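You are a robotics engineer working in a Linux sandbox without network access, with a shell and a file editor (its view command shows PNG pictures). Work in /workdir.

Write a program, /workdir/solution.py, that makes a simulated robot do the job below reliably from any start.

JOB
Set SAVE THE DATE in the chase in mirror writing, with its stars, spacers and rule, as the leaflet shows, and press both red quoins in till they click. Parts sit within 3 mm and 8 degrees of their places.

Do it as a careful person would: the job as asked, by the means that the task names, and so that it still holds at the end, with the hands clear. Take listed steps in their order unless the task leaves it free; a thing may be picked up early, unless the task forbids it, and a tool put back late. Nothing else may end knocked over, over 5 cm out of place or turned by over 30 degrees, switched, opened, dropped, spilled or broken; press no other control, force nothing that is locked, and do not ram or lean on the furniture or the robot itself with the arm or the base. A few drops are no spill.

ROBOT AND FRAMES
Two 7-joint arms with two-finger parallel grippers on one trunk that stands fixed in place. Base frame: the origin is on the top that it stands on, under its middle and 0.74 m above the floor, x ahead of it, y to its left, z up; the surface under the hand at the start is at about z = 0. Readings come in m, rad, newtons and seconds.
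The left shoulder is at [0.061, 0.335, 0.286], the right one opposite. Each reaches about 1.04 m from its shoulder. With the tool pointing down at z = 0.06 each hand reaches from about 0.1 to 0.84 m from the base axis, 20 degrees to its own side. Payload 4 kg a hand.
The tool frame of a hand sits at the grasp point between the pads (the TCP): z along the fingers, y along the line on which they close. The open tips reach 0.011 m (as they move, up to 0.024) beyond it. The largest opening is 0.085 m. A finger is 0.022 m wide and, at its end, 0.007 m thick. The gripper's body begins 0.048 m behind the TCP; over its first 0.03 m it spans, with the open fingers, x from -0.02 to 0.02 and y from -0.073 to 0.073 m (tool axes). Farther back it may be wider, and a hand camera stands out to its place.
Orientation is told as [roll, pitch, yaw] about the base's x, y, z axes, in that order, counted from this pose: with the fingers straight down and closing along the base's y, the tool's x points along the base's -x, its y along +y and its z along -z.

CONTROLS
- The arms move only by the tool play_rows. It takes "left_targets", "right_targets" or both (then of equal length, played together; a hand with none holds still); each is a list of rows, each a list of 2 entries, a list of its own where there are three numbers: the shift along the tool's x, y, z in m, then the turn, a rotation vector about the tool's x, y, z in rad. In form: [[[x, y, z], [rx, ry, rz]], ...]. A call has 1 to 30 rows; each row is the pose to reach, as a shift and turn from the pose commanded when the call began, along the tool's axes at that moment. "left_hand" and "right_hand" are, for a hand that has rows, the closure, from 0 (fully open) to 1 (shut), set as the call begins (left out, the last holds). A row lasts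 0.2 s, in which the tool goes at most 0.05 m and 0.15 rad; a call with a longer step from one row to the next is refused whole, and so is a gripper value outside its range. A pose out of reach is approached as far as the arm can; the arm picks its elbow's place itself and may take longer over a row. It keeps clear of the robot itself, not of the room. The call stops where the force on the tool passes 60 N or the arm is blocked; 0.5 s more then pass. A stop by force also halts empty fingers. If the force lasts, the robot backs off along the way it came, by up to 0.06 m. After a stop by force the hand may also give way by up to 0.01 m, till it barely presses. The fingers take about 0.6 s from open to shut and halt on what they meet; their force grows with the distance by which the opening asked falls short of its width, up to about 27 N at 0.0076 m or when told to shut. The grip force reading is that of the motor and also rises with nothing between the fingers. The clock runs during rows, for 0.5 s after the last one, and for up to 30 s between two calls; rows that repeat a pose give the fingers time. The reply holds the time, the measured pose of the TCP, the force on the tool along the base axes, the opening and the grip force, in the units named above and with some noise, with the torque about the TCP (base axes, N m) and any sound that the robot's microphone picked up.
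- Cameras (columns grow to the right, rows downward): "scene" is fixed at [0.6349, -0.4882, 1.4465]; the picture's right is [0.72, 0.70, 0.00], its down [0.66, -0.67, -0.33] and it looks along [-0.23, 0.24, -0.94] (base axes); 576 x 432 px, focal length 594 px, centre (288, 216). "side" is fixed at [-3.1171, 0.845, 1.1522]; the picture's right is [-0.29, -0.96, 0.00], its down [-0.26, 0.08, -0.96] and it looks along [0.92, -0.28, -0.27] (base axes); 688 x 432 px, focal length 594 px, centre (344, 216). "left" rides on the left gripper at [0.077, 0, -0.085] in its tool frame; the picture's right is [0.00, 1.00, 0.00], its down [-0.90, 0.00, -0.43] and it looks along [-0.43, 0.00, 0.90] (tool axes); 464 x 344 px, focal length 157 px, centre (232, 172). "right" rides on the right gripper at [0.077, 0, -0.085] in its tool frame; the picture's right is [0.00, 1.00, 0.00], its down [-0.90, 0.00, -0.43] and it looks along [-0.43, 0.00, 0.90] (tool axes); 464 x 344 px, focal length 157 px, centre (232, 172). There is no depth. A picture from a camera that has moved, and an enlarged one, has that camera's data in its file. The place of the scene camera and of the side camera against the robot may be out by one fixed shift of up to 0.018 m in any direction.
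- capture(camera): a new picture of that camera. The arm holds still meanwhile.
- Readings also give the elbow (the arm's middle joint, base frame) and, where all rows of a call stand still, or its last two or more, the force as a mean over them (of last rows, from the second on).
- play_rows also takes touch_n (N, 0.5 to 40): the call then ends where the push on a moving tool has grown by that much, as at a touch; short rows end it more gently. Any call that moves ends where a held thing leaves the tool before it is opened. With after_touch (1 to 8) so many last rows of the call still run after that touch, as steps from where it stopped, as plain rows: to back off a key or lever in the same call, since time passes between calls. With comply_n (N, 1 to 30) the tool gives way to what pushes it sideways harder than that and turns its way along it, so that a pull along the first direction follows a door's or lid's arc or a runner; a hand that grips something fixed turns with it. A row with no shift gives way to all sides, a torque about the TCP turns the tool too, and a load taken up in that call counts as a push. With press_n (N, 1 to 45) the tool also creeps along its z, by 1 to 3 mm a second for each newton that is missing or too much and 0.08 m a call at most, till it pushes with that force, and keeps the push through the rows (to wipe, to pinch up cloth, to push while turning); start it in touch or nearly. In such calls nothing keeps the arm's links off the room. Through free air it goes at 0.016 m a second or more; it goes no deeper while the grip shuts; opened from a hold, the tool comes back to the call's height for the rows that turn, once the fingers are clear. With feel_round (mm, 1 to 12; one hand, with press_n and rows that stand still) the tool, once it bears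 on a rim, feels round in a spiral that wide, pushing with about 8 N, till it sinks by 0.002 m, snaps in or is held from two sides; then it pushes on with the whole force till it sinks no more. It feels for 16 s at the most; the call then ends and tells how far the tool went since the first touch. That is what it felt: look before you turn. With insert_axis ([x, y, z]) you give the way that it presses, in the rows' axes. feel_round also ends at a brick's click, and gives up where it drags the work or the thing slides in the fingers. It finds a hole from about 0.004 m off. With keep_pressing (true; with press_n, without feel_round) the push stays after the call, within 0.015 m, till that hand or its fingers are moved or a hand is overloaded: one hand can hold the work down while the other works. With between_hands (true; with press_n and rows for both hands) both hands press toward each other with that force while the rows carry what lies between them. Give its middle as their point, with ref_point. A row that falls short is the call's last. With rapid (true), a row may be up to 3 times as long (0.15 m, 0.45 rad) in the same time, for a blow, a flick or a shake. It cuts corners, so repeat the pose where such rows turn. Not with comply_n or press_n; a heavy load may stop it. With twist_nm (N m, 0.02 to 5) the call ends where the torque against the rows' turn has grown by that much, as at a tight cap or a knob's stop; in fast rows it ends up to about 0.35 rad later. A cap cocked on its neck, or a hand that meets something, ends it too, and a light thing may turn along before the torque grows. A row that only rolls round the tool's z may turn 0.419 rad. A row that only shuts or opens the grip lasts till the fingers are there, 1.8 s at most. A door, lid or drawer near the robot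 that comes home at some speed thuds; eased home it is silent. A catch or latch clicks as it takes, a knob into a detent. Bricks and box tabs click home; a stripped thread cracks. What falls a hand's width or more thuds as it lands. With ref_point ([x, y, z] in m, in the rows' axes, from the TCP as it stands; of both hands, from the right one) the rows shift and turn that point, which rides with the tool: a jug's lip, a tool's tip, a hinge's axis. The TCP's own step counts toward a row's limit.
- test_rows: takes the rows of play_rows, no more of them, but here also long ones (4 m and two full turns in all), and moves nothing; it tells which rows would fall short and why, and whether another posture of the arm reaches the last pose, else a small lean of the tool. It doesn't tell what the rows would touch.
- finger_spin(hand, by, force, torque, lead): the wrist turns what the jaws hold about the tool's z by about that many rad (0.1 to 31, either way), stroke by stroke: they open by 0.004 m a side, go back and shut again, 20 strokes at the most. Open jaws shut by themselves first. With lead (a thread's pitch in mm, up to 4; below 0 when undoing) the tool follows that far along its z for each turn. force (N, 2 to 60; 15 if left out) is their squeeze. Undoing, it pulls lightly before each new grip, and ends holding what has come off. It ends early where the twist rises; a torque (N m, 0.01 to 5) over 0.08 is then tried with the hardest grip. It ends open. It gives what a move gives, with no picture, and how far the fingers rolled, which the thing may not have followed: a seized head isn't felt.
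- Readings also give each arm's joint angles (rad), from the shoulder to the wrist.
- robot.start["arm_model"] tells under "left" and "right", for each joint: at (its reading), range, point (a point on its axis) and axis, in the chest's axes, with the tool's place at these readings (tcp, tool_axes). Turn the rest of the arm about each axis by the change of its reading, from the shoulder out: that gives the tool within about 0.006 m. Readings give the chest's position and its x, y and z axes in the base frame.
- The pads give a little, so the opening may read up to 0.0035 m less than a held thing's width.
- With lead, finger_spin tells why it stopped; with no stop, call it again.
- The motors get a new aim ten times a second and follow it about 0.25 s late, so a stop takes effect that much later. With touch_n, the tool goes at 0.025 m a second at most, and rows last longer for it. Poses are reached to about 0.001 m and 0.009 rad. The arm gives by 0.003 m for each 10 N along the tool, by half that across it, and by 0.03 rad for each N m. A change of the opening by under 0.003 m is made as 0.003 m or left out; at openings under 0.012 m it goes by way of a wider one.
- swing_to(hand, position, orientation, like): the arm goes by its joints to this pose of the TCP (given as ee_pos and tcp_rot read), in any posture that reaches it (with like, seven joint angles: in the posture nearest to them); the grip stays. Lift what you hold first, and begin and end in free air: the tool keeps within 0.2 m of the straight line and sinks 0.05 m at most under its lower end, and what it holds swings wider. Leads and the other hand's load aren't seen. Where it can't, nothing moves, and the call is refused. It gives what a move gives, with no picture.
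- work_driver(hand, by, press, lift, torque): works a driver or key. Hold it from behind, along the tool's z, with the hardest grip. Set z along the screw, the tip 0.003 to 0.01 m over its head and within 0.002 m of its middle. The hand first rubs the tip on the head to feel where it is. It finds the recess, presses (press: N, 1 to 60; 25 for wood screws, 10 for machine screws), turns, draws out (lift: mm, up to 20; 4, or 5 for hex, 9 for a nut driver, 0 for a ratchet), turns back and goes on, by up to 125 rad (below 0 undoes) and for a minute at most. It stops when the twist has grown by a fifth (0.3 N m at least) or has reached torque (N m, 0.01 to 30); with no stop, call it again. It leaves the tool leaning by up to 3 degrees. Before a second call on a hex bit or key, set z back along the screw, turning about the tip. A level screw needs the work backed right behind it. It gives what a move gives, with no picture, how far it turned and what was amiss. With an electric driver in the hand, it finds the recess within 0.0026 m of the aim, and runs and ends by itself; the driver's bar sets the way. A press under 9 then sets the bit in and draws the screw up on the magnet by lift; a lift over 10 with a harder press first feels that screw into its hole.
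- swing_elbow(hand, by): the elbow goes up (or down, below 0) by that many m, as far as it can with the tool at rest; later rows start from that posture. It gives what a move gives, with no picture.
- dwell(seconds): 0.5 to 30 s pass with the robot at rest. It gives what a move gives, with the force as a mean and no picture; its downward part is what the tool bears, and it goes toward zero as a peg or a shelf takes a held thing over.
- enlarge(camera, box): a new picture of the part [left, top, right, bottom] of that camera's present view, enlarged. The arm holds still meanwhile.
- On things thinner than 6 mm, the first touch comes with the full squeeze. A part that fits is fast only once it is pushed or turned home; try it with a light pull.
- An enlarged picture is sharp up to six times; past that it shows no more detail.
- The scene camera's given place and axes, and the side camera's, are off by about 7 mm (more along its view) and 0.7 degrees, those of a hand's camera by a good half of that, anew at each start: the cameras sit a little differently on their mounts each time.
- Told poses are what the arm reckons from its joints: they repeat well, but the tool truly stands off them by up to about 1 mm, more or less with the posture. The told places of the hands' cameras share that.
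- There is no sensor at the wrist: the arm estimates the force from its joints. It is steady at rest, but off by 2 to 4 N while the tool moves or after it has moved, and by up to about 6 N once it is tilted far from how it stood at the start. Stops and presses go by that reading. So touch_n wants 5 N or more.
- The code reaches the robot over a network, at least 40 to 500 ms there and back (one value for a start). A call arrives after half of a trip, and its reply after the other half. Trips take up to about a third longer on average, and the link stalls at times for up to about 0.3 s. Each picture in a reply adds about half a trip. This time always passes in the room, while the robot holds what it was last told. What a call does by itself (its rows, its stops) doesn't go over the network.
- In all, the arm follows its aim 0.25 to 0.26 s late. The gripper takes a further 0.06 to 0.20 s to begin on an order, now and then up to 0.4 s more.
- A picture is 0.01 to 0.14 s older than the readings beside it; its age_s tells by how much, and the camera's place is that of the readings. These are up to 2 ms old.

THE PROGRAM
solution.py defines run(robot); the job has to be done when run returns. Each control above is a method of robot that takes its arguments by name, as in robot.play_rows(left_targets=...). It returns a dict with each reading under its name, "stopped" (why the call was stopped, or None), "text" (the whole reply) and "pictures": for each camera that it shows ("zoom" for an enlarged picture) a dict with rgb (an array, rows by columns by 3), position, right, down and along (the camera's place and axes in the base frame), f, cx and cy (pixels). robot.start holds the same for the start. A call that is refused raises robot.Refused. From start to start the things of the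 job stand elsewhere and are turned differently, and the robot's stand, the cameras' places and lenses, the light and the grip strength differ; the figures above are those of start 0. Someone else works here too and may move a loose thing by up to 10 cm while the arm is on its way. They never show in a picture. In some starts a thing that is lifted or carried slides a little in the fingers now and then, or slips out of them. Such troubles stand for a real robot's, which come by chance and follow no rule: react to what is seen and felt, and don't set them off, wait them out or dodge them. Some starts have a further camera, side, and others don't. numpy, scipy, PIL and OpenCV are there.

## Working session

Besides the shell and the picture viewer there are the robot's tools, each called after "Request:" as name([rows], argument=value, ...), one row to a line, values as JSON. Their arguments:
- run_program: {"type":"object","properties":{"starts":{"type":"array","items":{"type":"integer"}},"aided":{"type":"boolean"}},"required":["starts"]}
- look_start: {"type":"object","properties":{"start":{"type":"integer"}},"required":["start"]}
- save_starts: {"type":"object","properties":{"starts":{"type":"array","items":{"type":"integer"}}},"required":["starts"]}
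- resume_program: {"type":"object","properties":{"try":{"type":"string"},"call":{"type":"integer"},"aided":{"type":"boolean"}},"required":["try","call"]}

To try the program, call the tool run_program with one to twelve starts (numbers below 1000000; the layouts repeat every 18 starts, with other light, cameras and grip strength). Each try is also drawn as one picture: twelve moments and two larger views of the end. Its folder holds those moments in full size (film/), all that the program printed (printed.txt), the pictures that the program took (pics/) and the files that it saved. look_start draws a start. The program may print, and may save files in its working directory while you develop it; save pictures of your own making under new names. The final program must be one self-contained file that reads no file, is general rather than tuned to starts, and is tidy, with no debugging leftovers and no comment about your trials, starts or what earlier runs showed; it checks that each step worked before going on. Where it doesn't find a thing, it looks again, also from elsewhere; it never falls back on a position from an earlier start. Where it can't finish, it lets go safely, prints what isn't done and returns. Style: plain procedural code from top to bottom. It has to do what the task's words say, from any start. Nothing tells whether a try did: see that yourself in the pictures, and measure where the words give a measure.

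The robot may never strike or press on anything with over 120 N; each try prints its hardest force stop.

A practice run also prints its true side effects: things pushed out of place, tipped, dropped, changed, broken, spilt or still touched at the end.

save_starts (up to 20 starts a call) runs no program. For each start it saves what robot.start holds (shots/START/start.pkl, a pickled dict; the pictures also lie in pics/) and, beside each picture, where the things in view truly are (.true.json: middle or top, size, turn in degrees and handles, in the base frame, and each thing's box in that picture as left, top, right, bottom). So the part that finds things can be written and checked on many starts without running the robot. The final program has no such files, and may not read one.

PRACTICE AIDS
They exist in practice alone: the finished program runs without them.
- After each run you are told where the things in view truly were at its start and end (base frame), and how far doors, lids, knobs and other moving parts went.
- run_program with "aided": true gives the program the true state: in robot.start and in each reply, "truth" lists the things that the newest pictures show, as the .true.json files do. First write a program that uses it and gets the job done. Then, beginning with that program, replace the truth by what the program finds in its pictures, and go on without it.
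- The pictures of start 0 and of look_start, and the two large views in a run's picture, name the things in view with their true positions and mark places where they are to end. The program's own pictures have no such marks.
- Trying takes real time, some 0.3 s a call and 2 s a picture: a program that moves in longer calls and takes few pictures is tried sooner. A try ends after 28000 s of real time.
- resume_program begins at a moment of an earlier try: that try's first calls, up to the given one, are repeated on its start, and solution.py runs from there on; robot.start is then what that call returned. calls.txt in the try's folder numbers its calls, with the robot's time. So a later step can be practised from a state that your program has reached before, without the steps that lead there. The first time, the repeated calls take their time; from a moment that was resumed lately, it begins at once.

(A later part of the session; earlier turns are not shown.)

View /workdir/v/a.png

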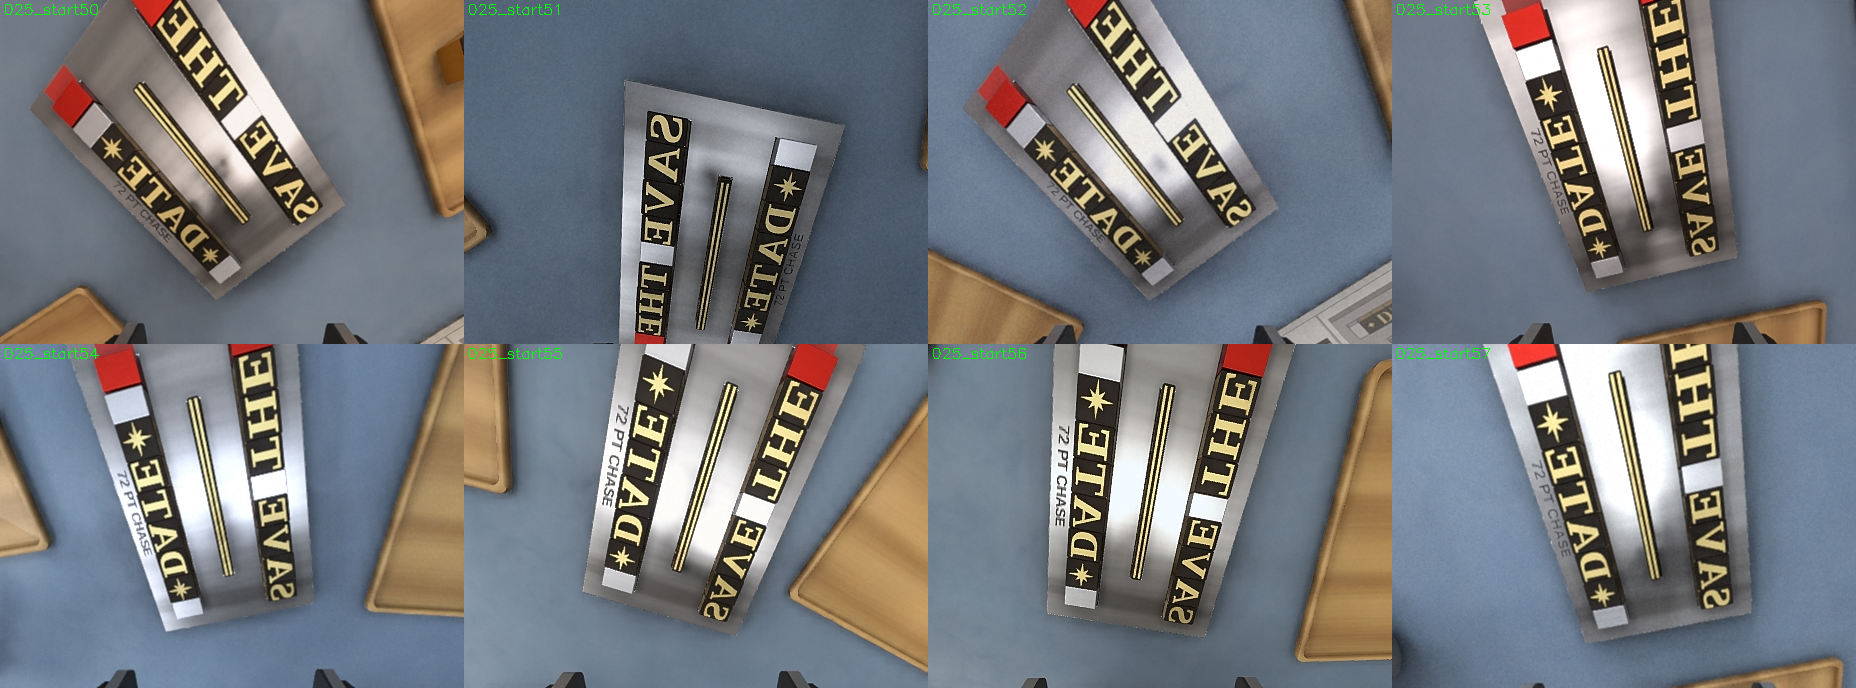

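```bash
cd /workdir && cat src/a_head.py | cut -c1-200 && cat src/b_see.py
```

```text
"""Sets SAVE THE DATE in the chase, lays the rule and presses both quoins in.

Lengths are in metres and poses are 4 x 4 matrices. The frame of a part lies in the middle of
the top of its body, with x along the row, y toward the head of the letter and z up. The frame
of the chase lies in the middle of its top, with the red marks toward -x.

Everything is found with the hands' cameras. Each part is looked at before it is taken, in the
fingers, and in its place. One that has slipped or been moved is searched for, stood upright on a
free spot if need be, and taken afresh.
"""
import math
import re
from contextlib import suppress
from functools import lru_cache
from itertools import product
from types import SimpleNamespace

import cv2
import numpy as np
from scipy import ndimage
from scipy.optimize import least_squares
from scipy.spatial.transform import Rotation

# The forme as the leaflet shows it: each row from its closed end to its red mark.
ROWS = ((0.042, ("S", "A", "V", "E", "spacer", "T", "H", "E")),
        (-0.042, ("spacer", "star", "D", "A", "T", "E", "star", "spacer")))

# The parts: along the row, across it, and the heights of the body and of the raised face.
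WIDTH = {"S": 0.0158, "A": 0.0227, "V": 0.0232, "E": 0.0197, "T": 0.0208, "H": 0.0238,
         "D": 0.0213, "R": 0.0230, "N": 0.0223, "O": 0.0221, "star": 0.0226,
         "spacer": 0.0160, "quoin": 0.0160, "rule": 0.1200}
DEPTH = dict.fromkeys(WIDTH, 0.0254) | {"rule": 0.0080}
BODY = 0.0205
RELIEF = 0.0025
RULE_STRIPES = 0.117
QUOIN_TAPER, QUOIN_SOLE = 0.0065, 0.009
PLAIN = ("spacer", "quoin", "rule")
SYMMETRIC = ("H", "O", "star") + PLAIN

# Outlines of the raised faces as seen from above, in tenths of a millimetre.
GLYPHS = {
@@GLYPHS@@    "rule": "-585,8 585,8 585,28 -585,28 / -585,-28 585,-28 585,-8 -585,-8",
}

# The chase, the trays and the table.
CHASE_SIZE = (0.210, 0.144)
CHASE_TOP = 0.018
CHASE_BEVEL = 0.0013
CHANNEL_FLOOR = 0.008
CHANNEL_END = 0.0898
RED_MARK = (-0.0973, 0.0113, 0.0239)  # x, length, width
CHANNELS = ((0.042, 0.1796, 0.027), (-0.042, 0.1796, 0.027), (0.0, 0.122, 0.010))  # y, length, width
TRAY_FLOOR = 0.005
TRAY_RIM, RIM_WIDTH = 0.011, 0.009
TABLE_COLOUR = np.array([0.74, 0.86, 1.0])

# The robot.
SIDE = {"left": 1, "right": -1}
SHOULDER = {hand: np.array([0.06, 0.33 * side, 0.286]) for hand, side in SIDE.items()}
COLUMNS = ((0.06, 0.33, 0.07), (0.06, -0.33, 0.07), (-0.03, 0.0, 0.04))  # arm bases and mast: x, y, radius
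UPPER_ARM, FOREARM, WRIST_TO_TCP = 0.421, 0.3145, 0.3095
NEAREST_WRIST, FARTHEST_WRIST = 0.243, 0.712
CAMERA = np.array([0.077, 0.0, -0.085])
TIP = 0.0243  # how far the nearly shut fingertips reach beyond the TCP
PAD = 0.011  # half the width of a finger
FULL_OPENING = 0.085
DOWN = np.diag([-1.0, 1.0, -1.0, 1.0])
BITE = 0.008  # how far below the top of a part the fingertips take hold
FINGER_SLACK = 0.005  # the gap between a part and each opened finger
CARRY_HEIGHT = 0.045
SWING_HEIGHT = 0.14  # the lowest at which the arm may go by its joints
HALF_TURN = np.diag([-1.0, -1.0, 1.0, 1.0])


class Mishap(Exception):
    """A step did not work out and has to be tried afresh."""


class Stuck(Exception):
    """The job cannot go on."""


# ---------------------------------------------------------------------------------- geometry

def pose(position=(0, 0, 0), yaw=0.0, pitch=0.0, roll=0.0):
    (cy, cp, cr), (sy, sp, sr) = ([f(a) for a in (yaw, pitch, roll)] for f in (math.cos, math.sin))
    return np.array([[cy * cp, cy * sp * sr - sy * cr, cy * sp * cr + sy * sr, position[0]],
                     [sy * cp, sy * sp * sr + cy * cr, sy * sp * cr - cy * sr, position[1]],
                     [-sp, cp * sr, cp * cr, position[2]],
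                     [0, 0, 0, 1]])


def tool_pose(position, yaw=0.0, pitch=0.0, roll=0.0):
    """A pose of the tool, with the angles counted as the robot does, from pointing down."""
    return pose(position, yaw, pitch, roll) @ DOWN


def angles(tool):
    """The yaw, pitch and roll of a tool pose."""
    matrix = tool @ DOWN
    x, y, z = matrix[2, :3]
    return heading(matrix), math.atan2(-x, math.hypot(y, z)), math.atan2(y, z)


def straightened(tool):
    """The tool pose with no more than a slight lean."""
    yaw, pitch, _ = angles(tool)
    return tool_pose(tool[:3, 3], yaw, np.clip(pitch, -0.35, 0.35))


def joined(rotation, position=(0, 0, 0)):
    return np.r_[np.c_[rotation, position], [[0, 0, 0, 1]]]


def twisted(matrix, change):
    """The pose after a shift and a rotation vector, both along its own axes."""
    return matrix @ joined(cv2.Rodrigues(np.array(change[3:6], float))[0], change[:3])


def raised(matrix, height):
    return pose((0, 0, height)) @ matrix


def apply(matrix, points):
    return np.asarray(points) @ matrix[:3, :3].T + matrix[:3, 3]


def heading(matrix):
    return np.arctan2(matrix[1, 0], matrix[0, 0])


def wrap(angle):
    return (angle + np.pi) % (2 * np.pi) - np.pi


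def apart(a, b):
    """The distance of two poses over the table."""
    return np.linalg.norm(a[:2, 3] - b[:2, 3])


def size_of(kind):
    return np.array([WIDTH[kind], DEPTH[kind], BODY + RELIEF * (kind in GLYPHS)])


def rectangle(width, depth, x=0.0, y=0.0):
    return np.array([[-1, -1], [1, -1], [1, 1], [-1, 1]]) * [width / 2, depth / 2] + [x, y]


def corners(place, width, depth):
    """The corners of a rectangle about a pose."""
    return apply(place, np.c_[rectangle(width, depth), np.zeros(4)])


def disc(radius):
    return cv2.getStructuringElement(cv2.MORPH_ELLIPSE, (2 * radius + 1, 2 * radius + 1))


# ---------------------------------------------------------------------------------- pictures

def make_view(picture, mount, gains):
    """A picture with the pose of its camera, corrected by mount, and its colours balanced."""
    u, _, v = np.linalg.svd(np.stack([picture[k] for k in ("right", "down", "along")], axis=1))
    told = joined(u @ v, picture["position"])
    return SimpleNamespace(told=told, pose=told @ mount, f=picture["f"], shades={},
                           centre=np.array([picture["cx"], picture["cy"]]) - 0.5,
                           rgb=(picture["rgb"] * gains).astype(np.float32))


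def project(view, points):
    """The pixels at which a view shows points of the base frame."""
    local = (np.asarray(points) - view.pose[:3, 3]) @ view.pose[:3, :3]
    return view.centre + view.f * local[..., :2] / np.maximum(local[..., 2:], 1e-3)


def sample(image, pixels, outside=np.nan):
    pixels = np.clip(pixels, -10, 5000).astype(np.float32)
    return cv2.remap(image, pixels[..., 0], pixels[..., 1], cv2.INTER_LINEAR,
                     borderMode=cv2.BORDER_CONSTANT, borderValue=(outside,) * 3)


def grid(frame, columns, rows, pitch):
    """The points of a plan about a frame: columns go along its x, rows against its y."""
    j, i = np.meshgrid(np.arange(columns) - (columns - 1) / 2, np.arange(rows) - (rows - 1) / 2)
    return apply(frame, np.stack([j, -i, 0 * j], axis=-1) * pitch)


def shade_of(rgb, name):
    """A grey picture in which the named surface is brighter than what surrounds it."""
    r, g, b = np.moveaxis(rgb, -1, 0)
    if name == "gold":
        return g * g / 255
    if name == "face":
        return -16 * np.sqrt(r)
    if name == "spacer":
        return np.minimum(r, b) - 0.5 * np.abs(r - b)
    if name == "quoin":
        return np.maximum(r - 1.5 * g, 0)
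    if name == "mark":
        return r - g
    return -2 * np.abs(b - r)


def shade(view, name):
    if name not in view.shades:
        view.shades[name] = cv2.GaussianBlur(shade_of(view.rgb, name), (0, 0), 0.7)
    return view.shades[name]


def surfaces(rgb):
    """Masks of what has the colour of the table, of wood and of bare metal."""
    r, g, b = np.moveaxis(rgb, -1, 0)
    blue = (b - r) / (b + r + 1)
    wood = (blue < -0.18) & (g > 0.55 * r) & (g < 0.87 * r)
    return (blue > 0.1) & (b > 30), wood, np.abs(blue) < 0.08


def colour_gains(view):
    """The gains that give the table its true colour."""
    points = grid(pose((0.3, 0, 0)), 50, 100, 0.008)
    colours = sample(view.rgb, project(view, points)).reshape(-1, 3)
    colours = colours[colours.min(axis=1) > 40]
    blue = colours[:, 2] / colours[:, 0]
    gains = TABLE_COLOUR / np.median(colours[blue > np.percentile(blue, 70)], axis=0)
    return gains / gains.mean()


# ------------------------------------------------------------------------------ edge fitting

def glyph(kind):
    return [np.array([corner.split(",") for corner in loop.split()], float) / 1e4
            for loop in GLYPHS[kind].split("/")]


def edges(name, loops, z, spacing):
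    """Points with their tangents along outlines that have the named surface on their left."""
    points, tangents = [], []
    for loop in loops:
        for a, b in zip(loop, np.roll(loop, -1, axis=0)):
            length = np.linalg.norm(b - a)
            count = max(int(length / spacing), int(length > 0.0012))
            for share in (np.arange(count) + 1) / (count + 1):
                points.append([*(a + share * (b - a)), z])
                tangents.append([*((b - a) / length), 0])
    return name, np.array(points), np.array(tangents)


@lru_cache(None)
def outline(kind):
    """The edges by which a thing is fitted to a picture, in its own frame."""
    if kind == "chase":
        marks = [rectangle(*RED_MARK[1:], RED_MARK[0], y) for y, _ in ROWS]
        return [edges("metal", [rectangle(*CHASE_SIZE)], -CHASE_BEVEL, 0.002),
                edges("mark", marks, 0, 0.002)]
    if kind == "rule":
        ends = [np.array([loop[k], loop[k + 1]]) for loop in glyph(kind) for k in (1, -1)]
        name, points, tangents = edges("gold", ends, RELIEF, 0.0003)
        outward = points[:, 0] * tangents[:, 1] > 0
        return [edges("gold", glyph(kind), RELIEF, 0.003), (name, points[outward], tangents[outward])]
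    if kind in GLYPHS:
        face = rectangle(WIDTH[kind], DEPTH[kind])
        return [edges("gold", glyph(kind), RELIEF, 0.0008), edges("face", [face], 0, 0.002)]
    bevels = 0.0008 if kind == "spacer" else 0.0003
    return [edges(kind, [rectangle(WIDTH[kind] - bevels, DEPTH[kind] - bevels)], 0, 0.0008)]


def match_edges(view, kind, place, reach):
    """For each point of the outline in view, the best edge within reach of it in the picture."""
    found = []
    steps = np.linspace(-1, 1, 41)
    for name, points, tangents in outline(kind):
        placed = apply(place, points)
        pixels = project(view, placed)
        along = project(view, apply(place, points + 1e-4 * tangents)) - pixels
        normals = np.stack([-along[:, 1], along[:, 0]], axis=1)
        normals /= np.linalg.norm(normals, axis=1, keepdims=True) + 1e-12
        scale = np.linalg.norm(placed - view.pose[:3, 3], axis=1) / view.f
        span = np.maximum(reach / scale, 1.5)
        line = pixels[:, None] + (span[:, None] * steps)[..., None] * normals[:, None]
        fall = (sample(shade(view, name), line - 0.6 * normals[:, None])
                - sample(shade(view, name), line + 0.6 * normals[:, None]))
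        seen = np.isfinite(fall).all(axis=1)
        fall = np.nan_to_num(fall)
        best = np.argmax(fall * (1 - 0.4 * steps ** 2), axis=1)
        rows = np.arange(len(best))
        strength = fall[rows, best]
        near = np.abs(steps - steps[best, None]) * span[:, None] < 1.0
        weight = np.maximum(fall - 0.6 * strength[:, None], 0) * near + 1e-9
        offset = span * (weight @ steps) / weight.sum(axis=1)
        typical = np.percentile(strength[seen], 75) if seen.any() else 0
        good = (strength > max(5, 0.2 * typical)) & (best > 0) & (best < len(steps) - 1)
        found.append([x[seen] for x in (points, pixels + offset[:, None] * normals, normals, scale, good)])
    return [np.concatenate(column) for column in zip(*found)]


def fit(view, kind, place, free=(0, 1, 5), reaches=(0.002, 0.001, 0.0007)):
    """Moves a pose along the free ones of its six axes till its outline lies on the picture's
    edges. Gives the pose and the share of the whole outline that was found there."""
    total = sum(len(points) for _, points, _ in outline(kind))
    axes = np.eye(6)[list(free)]
    for reach in reaches:
        points, targets, normals, scale, good = match_edges(view, kind, place, reach)
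        if good.sum() < 12:
            return place, 0.0

        def misses(trial):
            return ((project(view, apply(trial, points)) - targets) * normals).sum(axis=1) * scale

        for _ in range(4):
            miss = misses(place)
            slopes = np.stack([(misses(twisted(place, 1e-5 * a)) - miss) / 1e-5 for a in axes], axis=1)
            weighted = slopes.T * good / (1 + (miss / (0.25 * reach)) ** 2)
            damping = np.diag(np.where(np.array(free) < 3, 1e-2, 1e-6))
            place = twisted(place, -np.linalg.solve(weighted @ slopes + damping, weighted @ miss) @ axes)
    close = np.abs(misses(place)) < np.maximum(0.0003, 0.5 * scale)
    return place, (good & close).sum() / total


# ---------------------------------------------------------------------------- finding things

# Plans are fine pictures of a few blocks from straight above; maps are coarse ones of the whole table.
PLAN_PITCH = 0.0008
PATCH = 43
MAP_PITCH = 0.004
MAP_FRAME = pose((0.34, 0, 0))
MAP_POINTS = grid(MAP_FRAME, 221, 381, MAP_PITCH)


@lru_cache(None)
def templates(name):
    """Plan views of the tops of the parts with the named surface, in steps of five degrees."""
    kinds = [k for k in GLYPHS if k != "rule"] if name == "gold" else [name]
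    labels, values, masks = [], [], []

    def drawn(loops, yaw):
        canvas = np.zeros((4 * PATCH, 4 * PATCH), np.float32)
        turned = [loop @ pose(yaw=yaw)[:2, :2].T * [1, -1] for loop in loops]
        scaled = [np.round(16 * (4 * loop / PLAN_PITCH + 2 * PATCH - 0.5)) for loop in turned]
        cv2.fillPoly(canvas, [loop.astype(np.int32) for loop in scaled], 1.0, shift=4)
        return cv2.resize(canvas, (PATCH, PATCH), interpolation=cv2.INTER_AREA)

    for kind in kinds:
        rim = 0.0 if kind in GLYPHS else 0.006
        loops = glyph(kind) if kind in GLYPHS else [rectangle(WIDTH[kind], DEPTH[kind])]
        for yaw in np.radians(np.arange(0, 180 if kind in SYMMETRIC else 360, 5)):
            mask = drawn([rectangle(WIDTH[kind] + rim, DEPTH[kind] + rim)], yaw).ravel() > 0.9
            value = cv2.GaussianBlur(drawn(loops, yaw), (0, 0), 0.7).ravel()
            value = (value - value[mask].mean()) * mask
            labels.append((kind, yaw))
            values.append(value / np.linalg.norm(value))
            masks.append(mask)
    return labels, np.array(values, np.float32), np.array(masks, np.float32)


def recognise(view, name, point):
    """The part with the named surface whose top best matches the picture near a point."""
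    labels, values, masks = templates(name)
    slack = 7
    points = grid(pose(point), PATCH + 2 * slack, PATCH + 2 * slack, PLAN_PITCH)
    plan = sample(shade(view, name), project(view, points), 0)
    windows = np.lib.stride_tricks.sliding_window_view(plan - plan.mean(), (PATCH, PATCH))
    windows = windows.reshape(-1, PATCH * PATCH)
    spread = (windows ** 2) @ masks.T - (windows @ masks.T) ** 2 / masks.sum(axis=1)
    scores = windows @ values.T / np.sqrt(np.maximum(spread, 0) + 9 * masks.sum(axis=1))
    window, best = np.unravel_index(np.argmax(scores), scores.shape)
    i, j = divmod(window, 2 * slack + 1)
    kind, yaw = labels[best]
    middle = points[i + PATCH // 2, j + PATCH // 2] - [0, 0, RELIEF * (kind in GLYPHS)]
    return kind, pose(middle, yaw), scores.max()


def on_chase(chase, point, margin=0.0):
    local = apply(np.linalg.inv(chase), point)[..., :2]
    return np.all(np.abs(local) < np.array(CHASE_SIZE) / 2 + margin, axis=-1)


def ground_under(view, point):
    """The height of the tray or table that a part seen at this point stands on, or None."""
    turns = np.linspace(0, 2 * np.pi, 48, endpoint=False)
    ring = np.stack([np.cos(turns), np.sin(turns), 0 * turns], axis=1)
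    around = np.array([[point[0], point[1], 0.012] + radius * ring for radius in (0.024, 0.030)])
    table, wood, _ = surfaces(sample(view.rgb, project(view, around)))
    if (table | wood).mean() < 0.25:
        return None
    return TRAY_FLOOR if wood.sum() > 1.3 * table.sum() else 0.0


def at_height(view, point, z):
    """The point at height z on the same line of sight."""
    eye = view.pose[:3, 3]
    return eye + (point - eye) * (z - eye[2]) / (point[2] - eye[2])


def find_blocks(view, middle, radius, chase, free=(0, 1, 5)):
    """The letters, stars, spacers and quoins that stand off the chase in a square about the middle."""
    size = 2 * int(radius / PLAN_PITCH) + PATCH
    points = grid(pose((middle[0], middle[1], TRAY_FLOOR + BODY)), size, size, PLAN_PITCH)
    plan = sample(cv2.GaussianBlur(view.rgb, (0, 0), 0.7), project(view, points))
    if np.isnan(plan).all():
        return []
    r, g, b = np.moveaxis(plan, -1, 0)
    level = np.nanmedian(np.maximum(r, b))
    strokes = cv2.morphologyEx(np.log(np.nan_to_num(g, nan=level) + 10), cv2.MORPH_TOPHAT, disc(6))
    pale = (np.abs(b - r) < 0.09 * (b + r)) & (b > 0.5 * level)
    red = (r > 2 * g) & (r > 2 * b) & (r > 0.3 * level)
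    evidence = {"gold": 12 * np.maximum(strokes - 0.3, 0) * (g > b), "spacer": pale,
                "quoin": red * np.nan_to_num(r) / np.percentile(r[red], 90) if red.any() else red}
    blocks = []
    for name, weight in evidence.items():
        smooth = cv2.GaussianBlur(weight.astype(np.float32), (0, 0), 8)
        wide = cv2.GaussianBlur(weight.astype(np.float32), (0, 0), 20)
        peaks = (smooth == ndimage.maximum_filter(smooth, 17)) & (smooth - wide > 0.12)
        for point in points[peaks]:
            ground = ground_under(view, point)
            if ground is None or on_chase(chase, point, 0.02 if name == "spacer" else 0.005):
                continue
            seen = at_height(view, point, ground + BODY + RELIEF * (name == "gold"))
            kind, place, likeness = recognise(view, name, seen)
            if likeness < 0.6:
                continue
            turns = (0, np.pi / 2) if kind == "star" else (0, np.pi) if kind == "S" else (0,)
            found, support = max((fit(view, kind, place @ pose(yaw=turn), free) for turn in turns),
                                 key=lambda result: result[1])
            whole = np.isfinite(sample(view.rgb, project(view, [corners(found, *0.85 * size_of(kind)[:2])]))).all()
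            if whole and support > (0.35 if likeness > 0.86 else 0.55):
                place = pose(at_height(view, found[:3, 3], ground + BODY), heading(found))
                blocks.append(SimpleNamespace(kind=kind, pose=place, score=likeness + support))
    blocks.sort(key=lambda block: -block.score)
    return [a for k, a in enumerate(blocks) if all(apart(a.pose, b.pose) > 0.013 for b in blocks[:k])]


def cells(plan, points):
    """The columns and rows of points in a map of the table, of any fineness."""
    size = np.array(plan.shape[::-1])
    pitch = MAP_PITCH * len(MAP_POINTS) / len(plan)
    local = (np.asarray(points)[..., :2] - MAP_FRAME[:2, 3]) * [1, -1] / pitch + (size - 1) / 2
    return np.clip(np.rint(local).astype(np.int32), 0, size - 1)


def look_up(plan, points):
    spots = cells(plan, points)
    return plan[spots[..., 1], spots[..., 0]]


def map_view(view, z):
    return sample(view.rgb, project(view, MAP_POINTS + [0, 0, z]))


def find_trays(view):
    """The large patches of wood that have the table round them."""
    table, wood, _ = surfaces(map_view(view, TRAY_FLOOR))
    wood = cv2.morphologyEx(wood.astype(np.uint8), cv2.MORPH_OPEN, disc(1))
    labels, count = ndimage.label(ndimage.binary_fill_holes(cv2.morphologyEx(wood, cv2.MORPH_CLOSE, disc(3))))
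    trays = []
    for patch in (labels == k + 1 for k in range(count)):
        border = cv2.dilate(patch.astype(np.uint8), disc(5)).astype(bool) & ~patch
        if patch.sum() * MAP_PITCH ** 2 > 0.015 and table[border].mean() > 0.3:
            trays.append(SimpleNamespace(middle=MAP_POINTS[patch].mean(axis=0), area=patch))
    return trays


def find_chase(view):
    """The pose of the chase from a view of most of it, or None."""
    plan = map_view(view, CHASE_TOP)
    table, wood, metal = surfaces(plan)
    evidence = metal.astype(np.float32) - (table | wood)
    redness = np.nan_to_num(np.clip((plan[..., 0] - plan[..., 1]) / (plan[..., 0] + 1) - 0.3, 0, 0.2)) * 5
    local = grid(np.eye(4), 81, 81, MAP_PITCH)
    guesses = []
    for yaw in np.radians(np.arange(0, 360, 4)):
        x, y, _ = np.moveaxis(apply(pose(yaw=-yaw), local), -1, 0)
        beyond = np.maximum(np.abs(x) - CHASE_SIZE[0] / 2, np.abs(y) - CHASE_SIZE[1] / 2)
        body, border = (beyond < 0) & (beyond > -0.016), (beyond > 0) & (beyond < 0.016)
        marks = (np.abs(x - RED_MARK[0]) < 0.006) & (np.abs(np.abs(y) - ROWS[0][0]) < 0.012)
        score = (cv2.filter2D(evidence, -1, body / body.sum() - border / border.sum())
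                 + cv2.filter2D(redness.astype(np.float32), -1, 0.6 * marks / marks.sum()))
        guesses.append((score.max(), yaw, MAP_POINTS.reshape(-1, 3)[np.argmax(score)]))
    score, yaw, middle = max(guesses, key=lambda guess: guess[0])
    if score < 1.0:
        return None
    place, _ = fit(view, "chase", pose(middle + [0, 0, CHASE_TOP], yaw), reaches=(0.008, 0.004, 0.002))
    turned = place @ pose(yaw=np.pi)
    marks = np.array([[[RED_MARK[0], y + side, 0] for y, _ in ROWS] for side in (-0.006, 0, 0.006)])
    red = [np.mean(sample(shade(view, "mark"), project(view, apply(p, marks)), 0)) for p in (place, turned)]
    if abs(red[0] - red[1]) < 15:
        return None
    return place if red[0] > red[1] else turned


def shows_chase(view, place):
    """Whether the view has metal just inside this outline of the chase and table just outside."""
    _, points, tangents = outline("chase")[0]
    inward = 0.003 * np.cross([0, 0, 1], tangents)
    pixels = project(view, apply(place, [points + inward, points - inward]))
    r, _, b = np.moveaxis(sample(cv2.GaussianBlur(view.rgb, (0, 0), 0.7), pixels), -1, 0)
    inside, outside = (b - r) / (b + r + 1)
    edge = (outside - inside > 0.06) & (np.abs(inside) < 0.1)
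    ends = np.abs(tangents[:, 1]) > 0.5
    return edge[ends].sum() >= 16 and edge[~ends].sum() >= 80 and (inside > 0.1).sum() < 8


def find_rule(view, middle=(0.32, 0.0), size=(0.6, 1.3)):
    """The rough pose of the rule: the brass bar that has the blue table on both sides."""
    pitch = 0.002
    points = grid(pose((*middle, BODY + RELIEF)), int(size[0] / pitch), int(size[1] / pitch), pitch)
    plan = sample(view.rgb, project(view, points))
    r, g, b = np.moveaxis(plan, -1, 0)
    table, wood, _ = surfaces(plan)
    trays = cv2.morphologyEx(wood.astype(np.uint8), cv2.MORPH_CLOSE, disc(9))
    trays = cv2.dilate(cv2.morphologyEx(trays, cv2.MORPH_OPEN, disc(14)), disc(6)) > 0
    brass = (g - b > 0.08 * (g + b)) & (g > 0.7 * r) & ~trays
    labels, count = ndimage.label(cv2.dilate(brass.astype(np.uint8), disc(1)))
    bars = []
    for k in np.flatnonzero(np.bincount(labels[brass], minlength=count + 1) > 60):
        patch = (labels == k) & brass
        spots = points[patch][:, :2]
        centre = np.average(spots, axis=0, weights=g[patch] ** 4)
        axes = np.linalg.svd(spots - spots.mean(axis=0), full_matrices=False)[2]
        length, width = np.ptp(spots @ axes.T, axis=0)
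        border = (cv2.dilate(patch.astype(np.uint8), disc(7)) > cv2.dilate(patch.astype(np.uint8), disc(3)))
        if 0.09 < length < 0.15 and width < 0.04 and table[border].mean() > 0.4:
            bars.append((table[border].mean(), pose((*centre, BODY), np.arctan2(axes[0, 1], axes[0, 0]))))
    return max(bars, key=lambda bar: bar[0])[1] if bars else None


def fit_rule(view, place, free=(0, 1, 5)):
    """Fits the rule from a rough pose: first across it, then by the end that is nearer the camera."""
    place, _ = fit(view, "rule", place, (1, 5), (0.0015, 0.001))
    near = np.sign(apply(np.linalg.inv(place), view.pose[:3, 3])[0])
    shifts = np.arange(-0.03, 0.03, 0.0002)
    stripes = [[(near * (RULE_STRIPES / 2 + shift), y, RELIEF) for shift in shifts] for y in (-0.0018, 0.0018)]
    profile = sample(shade(view, "gold"), project(view, apply(place, stripes))).mean(axis=0)
    fall = np.nan_to_num(-ndimage.gaussian_filter1d(profile, 3, order=1))
    return fit(view, "rule", place @ pose((near * shifts[np.argmax(fall)], 0, 0)), free, (0.001, 0.0007))
```

```bash
cd /workdir && cat src/b_tell.py src/c_reach.py
```

```text
# ------------------------------------------------------------------- parts that lie any way up

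EDGE_BINS = 12
LIKELY, CERTAIN = 0.6, 0.73  # scores of a pose
CUBE_TURNS = Rotation.create_group("O").as_matrix()


@lru_cache(None)
def solid(kind):
    """The body of a part as a prism: its vertices about its centre, its edges as pairs of vertices,
    its faces with the top first, and the mixes of vertices that give points on edges and faces."""
    x, y, z = WIDTH[kind] / 2, DEPTH[kind] / 2, BODY / 2
    half = [(x, z), (x, QUOIN_TAPER - z), (QUOIN_SOLE / 2, -z)] if kind == "quoin" else [(x, z), (x, -z)]
    profile = [(-x, z)] + half + [(-a, b) for a, b in half[:0:-1]]
    n = len(profile)
    vertices = np.array([(a, side, b) for side in (-y, y) for a, b in profile])
    faces = [[k, (k + 1) % n, (k + 1) % n + n, k + n] for k in range(n)]
    faces += [[*range(n)][::-1], [*range(n, 2 * n)]]
    normals = np.array([np.cross(*np.diff(vertices[face[:3]], axis=0)) for face in faces])
    normals /= np.linalg.norm(normals, axis=1, keepdims=True)
    pairs = np.array(sorted({(min(pair), max(pair)) for face in faces for pair in zip(face, np.roll(face, 1))}))
    borders = np.array([[a in face and b in face for a, b in pairs] for face in faces], np.float32)
    for edge in np.flatnonzero(np.linalg.norm(borders.T @ normals, axis=1) > 1.9):
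        # A blunt edge shows only in outline, when just one of its faces is in view.
        borders[borders[:, edge].argmax(), edge] = -1
    unit = np.eye(2 * n, dtype=np.float32)
    shares = np.linspace(0.12, 0.88, 4, dtype=np.float32)[:, None]
    return SimpleNamespace(
        vertices=vertices, normals=normals, pairs=pairs, borders=borders,
        offsets=np.array([normal @ vertices[face[0]] for normal, face in zip(normals, faces)]),
        on_edges=np.array([shares * unit[a] + (1 - shares) * unit[b] for a, b in pairs]),
        on_faces=np.array([0.45 * unit[face].mean(axis=0) + 0.55 * unit[face[:2] + face[-2:]] for face in faces]))


def clues(view, kind, slack):
    """Maps of a view, blurred by some slack: its edges in each direction, then how well each
    point would pass for the top of a part of the kind, and for any other face of it."""
    scale = view.f / (1.2 * view.pose[2, 3])
    rgb = cv2.GaussianBlur(view.rgb, (0, 0), 0.8)
    across, down = (cv2.Sobel(np.log(rgb + 20), -1, *order, scale=1 / 8) for order in ((1, 0), (0, 1)))
    slopes = np.array([np.abs(math.cos(turn) * down - math.sin(turn) * across).max(axis=2)
                       for turn in np.arange(EDGE_BINS) * np.pi / EDGE_BINS])
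    steepest = slopes.max(axis=0)
    ridge = np.maximum(steepest - 0.85 * cv2.GaussianBlur(steepest, (0, 0), 2.5) - 0.5 * np.median(steepest), 0)
    strength = ridge / np.hypot(cv2.dilate(ridge, disc(2)), 0.012)
    r, g, b = np.moveaxis(rgb, -1, 0)
    yellow = (g - b) / (g + b + 1)
    if kind == "quoin":
        colour = (r > 1.7 * g) & (g < 1.5 * b + 8)
    elif kind == "spacer":
        colour = (np.abs(yellow) < 0.06) + 0.5 * ((yellow >= 0.06) & (yellow < 0.18))
    else:
        colour = np.clip((yellow - 0.08) / 0.12, 0, 1) * (g > 0.45 * r)
    top = side = colour - cv2.dilate(strength, disc(1))
    if kind in GLYPHS:
        top = cv2.dilate(np.clip(steepest / 0.15, 0, 1) * (yellow > 0.05), disc(round(0.003 * scale)))
    maps = [cv2.dilate(strength * (slope / (steepest + 1e-6)) ** 6, disc(int(slack * scale))) for slope in slopes]
    return np.array([cv2.GaussianBlur(each.astype(np.float32), (0, 0), max(slack * scale, 0.7))
                     for each in maps + [top, side]])


def agreement(views, maps, kind, turns, centres):
    """How well bodies at many poses agree with the views."""
    body = solid(kind)
    total = 0
    for view, layers in zip(views, maps):
        size = np.array(layers.shape[:0:-1])
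        pixels = project(view, body.vertices @ turns.transpose(0, 2, 1) + centres[:, None]).astype(np.float32)
        eyes = np.einsum("nij,ni->nj", turns, view.pose[:3, 3] - centres)
        frontal = np.maximum(eyes @ body.normals.T - body.offsets, 0) / np.linalg.norm(eyes, axis=1, keepdims=True)

        def mean(weights, mixes, layer):
            u, v = (np.rint(pixels[..., k] @ mixes.reshape(-1, mixes.shape[2]).T).astype(int) for k in (0, 1))
            values = layers[np.repeat(layer, 4, axis=-1), np.clip(v, 0, size[1] - 1), np.clip(u, 0, size[0] - 1)]
            values *= (u >= 0) & (v >= 0) & (u < size[0]) & (v < size[1])
            return (values * np.repeat(weights, 4, axis=1)).sum(axis=1) / (4 * weights.sum(axis=1))

        spans = pixels[:, body.pairs[:, 1]] - pixels[:, body.pairs[:, 0]]
        bins = np.rint(np.arctan2(spans[..., 1], spans[..., 0]) * EDGE_BINS / np.pi).astype(int) % EDGE_BINS
        lengths = np.linalg.norm(spans, axis=2) ** 0.5 * np.abs((frontal > 0) @ body.borders).clip(0, 1)
        total += (mean(lengths, body.on_edges, bins)
                  + 0.5 * mean(frontal, body.on_faces, EDGE_BINS + (np.arange(len(body.normals)) > 0)))
    return total / len(views)


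@lru_cache(None)
def ink(kind):
    """Points on the raised face of a part, about its centre, and how far each is inked above the mean."""
    spots = np.array(list(product(np.linspace(-0.46, 0.46, 12), repeat=2))) * size_of(kind)[:2]
    inked = sum(np.array([cv2.pointPolygonTest(loop.astype(np.float32), spot, False) > 0 for spot in spots])
                for loop in glyph(kind)) % 2
    return np.c_[spots, np.full(len(spots), BODY / 2 + RELIEF)], (inked - inked.mean()) / inked.std()


def legibility(views, kind, turns, centres):
    """For many poses: above zero if the views that face the top show the letter there, below if not."""
    points, inked = ink(kind)
    points = points @ turns.transpose(0, 2, 1) + centres[:, None]
    total = 0
    for view in views:
        eyes = view.pose[:3, 3] - centres
        frontal = (turns[:, :, 2] * eyes).sum(axis=1) / np.linalg.norm(eyes, axis=1)
        shades = np.log(sample(view.rgb[..., 1], project(view, points)) + 10)
        match = shades @ inked / len(inked) / np.hypot(shades.std(axis=1), 0.1)
        total += np.nan_to_num(match - 0.25) * frontal.clip(0)
    return total / len(views)


def settled(body, place, heights):
    """The pose of a body's centre, made level if it is nearly so, and lifted out of the ground."""
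    up = place[2, :3]
    level = twisted(place, [0, 0, 0, *np.cross(np.eye(3)[np.abs(up).argmax()] * np.sign(up), up)])
    if np.abs(apply(level, body.vertices) - apply(place, body.vertices)).max() < 0.0015:
        place = level
    points = apply(place, body.vertices)
    return raised(place, np.clip((look_up(heights, points) - points[:, 2]).max(), 0, 0.002))


def find_body(views, kind, middle, heights, hunches):
    """The pose of a part near a point, whichever way it lies, and how well it fits the views.
    Some hunches and many random poses are tried, and the best of them are bettered in ever smaller steps."""
    body, random = solid(kind), np.random.default_rng(0)
    probes = np.r_[body.vertices, body.vertices[body.pairs].mean(axis=1), body.normals * 0.003]
    reach = np.linalg.norm(np.cross(np.eye(3), body.vertices[0]), axis=1)

    def scores(turns, centres):
        points = probes @ turns.transpose(0, 2, 1) + centres[:, None]
        sunk = (look_up(heights, points) - points[..., 2]).max(axis=1)
        read = legibility(views, kind, turns, centres) if kind in GLYPHS and slack < 0.002 else 0
        tilt = np.arccos(np.abs(turns[:, 2]).max(axis=1).clip(0.98, 1))
        return agreement(views, maps, kind, turns, centres) + 0.7 * read - 0.15 * tilt - 80 * (sunk - 0.002).clip(0)

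    def best(turns, centres, count):
        batches = [slice(k, k + 5000) for k in range(0, len(turns), 5000)]
        values = np.concatenate([scores(turns[batch], centres[batch]) for batch in batches])
        chosen = np.argsort(-values)[:count]
        return turns[chosen], centres[chosen], values[chosen]

    def spun(count, spread):
        return Rotation.from_rotvec(random.normal(size=(count, 3)) * spread).as_matrix()

    maps = [clues(view, kind, 0.002) for view in views]
    points = random.uniform([-0.1, -0.1, 0.003], [0.1, 0.1, 0.065], (32000, 1, 3)) + [*middle[:2], 0]
    odds = (points[:, 0, 2] > look_up(heights, points[:, 0])).astype(float)
    for view, layers in zip(views, maps):
        edginess, likeness = (cv2.GaussianBlur(part.max(axis=0), (0, 0), 5).clip(0, 1) + 0.1
                              for part in np.split(layers, [EDGE_BINS]))
        odds *= sample(edginess * likeness, project(view, points), 0.2)[:, 0] ** 0.7
    count = 100000
    centres = random.choice(points[:, 0], count, p=odds / odds.sum()) + random.normal(0, 0.002, (count, 3))
    tilts = random.choice([0.03, 0.4], (count, 1))
    turns = spun(count, [0, 0, 9]) @ spun(count, tilts) @ random.choice(CUBE_TURNS, count)
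    passes = (0.002, 0, 1200, 6), (0.002, 0, 200, 8), (0.001, 20, 60, 8), (0.0004, 3, 24, 12)
    for slack, relabel, keep, rounds in passes:
        if relabel:
            # The bodies are nearly cubes, so the best ones are tried with each face as the top.
            turns = np.array([*(turns[:relabel, None] @ CUBE_TURNS).reshape(-1, 3, 3),
                              *(each[:3, :3] for each in hunches)])
            centres = np.array([*np.repeat(centres[:relabel], len(CUBE_TURNS), axis=0),
                                *(apply(each, (0, 0, -BODY / 2)) for each in hunches)])
            maps = [clues(view, kind, slack) for view in views]
        turns, centres, values = best(turns, centres, keep)
        brood = max(8, 3000 // keep)
        for _ in range(rounds):
            steps = random.choice([0.4 * slack, slack, 0.003], (keep * brood, 1))
            tried = (np.repeat(turns, brood, axis=0) @ spun(keep * brood, steps / reach),
                     np.repeat(centres, brood, axis=0) + random.normal(size=(keep * brood, 3)) * steps * 0.7)
            results = scores(*tried)
            winners = results.reshape(keep, brood).argmax(axis=1) + brood * np.arange(keep)
            gain = results[winners] > values
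            turns[gain], centres[gain], values[gain] = (each[winners[gain]] for each in (*tried, results))
        turns, centres, values = best(turns, centres, keep)
    turn = turns[0] * [1, -1, -1] if kind == "spacer" and turns[0, 2, 2] < 0 else turns[0]
    return settled(body, joined(turn, centres[0]), heights) @ pose((0, 0, BODY / 2)), values[0]


# ------------------------------------------------------------------------------------- reach

def wrist_offset(hand, tool):
    return tool[:3, 3] - WRIST_TO_TCP * tool[:3, 2] - SHOULDER[hand]


def posture(hand, tool):
    """The joint angles that put a hand at a pose with the elbow up, or as near as they can."""
    x, y, z = wrist_offset(hand, tool)
    bend = (x * x + y * y + z * z - UPPER_ARM ** 2 - FOREARM ** 2) / (2 * UPPER_ARM * FOREARM)
    elbow = math.acos(min(max(bend, -1), 1))
    azimuth = math.atan2(y, x)
    shoulder = (math.atan2(math.hypot(x, y), z)
                - math.atan2(FOREARM * math.sin(elbow), UPPER_ARM + FOREARM * math.cos(elbow)))
    rest = pose(yaw=azimuth, pitch=shoulder + elbow)[:3, :3].T @ tool[:3, :3] * [-1, -1, 1]
    side = SIDE[hand]
    return [-side * azimuth, shoulder, 0.0, elbow, side * math.atan2(rest[1, 2], rest[0, 2]),
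            math.acos(min(max(rest[2, 2], -1), 1)), side * math.atan2(rest[2, 1], -rest[2, 0])]


def twist(hand, tool):
    """How far the camera is turned from pointing away from the arm's own base."""
    x, y, _ = tool[:3, 3] - SHOULDER[hand]
    return wrap(angles(tool)[0] + np.pi - math.atan2(y, x))


def facing(hand, position, turn, pitch=0.0, roll=0.0):
    """The tool pose at a position that has the given twist."""
    x, y, _ = np.array(position) - SHOULDER[hand]
    return tool_pose(position, math.atan2(y, x) + turn - np.pi, pitch, roll)


def leeway(tool):
    """How far the hand, its camera and the wrist are from the robot's own columns, and from getting behind them."""
    points = apply(tool, [(0, 0, 0), CAMERA, (0, 0, -WRIST_TO_TCP)]).tolist()
    gaps = [math.hypot(x - a, y - b) - girth - radius
            for (x, y, _), girth in zip(points, (0.06, 0.04, 0.065)) for a, b, radius in COLUMNS]
    return min(*gaps, points[2][0] + 0.06)


def strain(hand, tool):
    """How awkward a pose is for an arm: zero with room to spare, infinite where it cannot be held."""
    span = np.linalg.norm(wrist_offset(hand, tool))
    if not NEAREST_WRIST < span < FARTHEST_WRIST:
        return np.inf
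    joints = posture(hand, tool)
    roll = max(abs(joints[6]), abs(twist(hand, tool)))
    gap = leeway(tool)
    if roll > 2.8 or joints[5] > 1.95 or abs(joints[4]) > 2.2 or gap < 0:
        return np.inf
    return (2 * max(roll - 1.8, 0) ** 2 + 20 * max(span - 0.66, 0) + 30 * max(0.26 - span, 0)
            + 3 * max(1 - gap / 0.05, 0) ** 2 + 20 * max(-joints[0] - 0.7, 0))


def within_reach(hand, tool, margin=-0.004):
    """The pose, moved toward or away from the arm's base as far as its reach demands."""
    offset = wrist_offset(hand, tool)
    radius = np.linalg.norm(offset[:2])
    near, far = (math.sqrt(max(span ** 2 - offset[2] ** 2, 0.2 ** 2))
                 for span in (NEAREST_WRIST + margin, FARTHEST_WRIST - margin))
    return pose([*offset[:2] * (np.clip(radius, near, far) / radius - 1), 0]) @ tool


def glide(hand, start, goal, step):
    """Poses in steps from start to goal, turning the way that keeps the last joint in range."""
    ends = np.array([[*tool[:3, 3], twist(hand, tool), *angles(tool)[1:]] for tool in (start, goal)])
    count = 1
    while True:
        poses = [within_reach(hand, facing(hand, between[:3], *between[3:]))
                 for between in np.linspace(*ends, count + 1)[1:-1]] + [goal]
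        rows = np.array([row(a, b) for a, b in zip([start] + poses, poses)])
        excess = (np.linalg.norm(rows, axis=2) / [step, 0.135]).max()
        if excess <= 1 or count > 200:
            return poses
        count = max(count + 1, int(count * excess))


def row(start, goal):
    """The shift and the turn that lead from one pose to another, along the axes of the first."""
    change = np.linalg.inv(start) @ goal
    return [change[:3, 3].tolist(), Rotation.from_matrix(change[:3, :3]).as_rotvec().tolist()]
```

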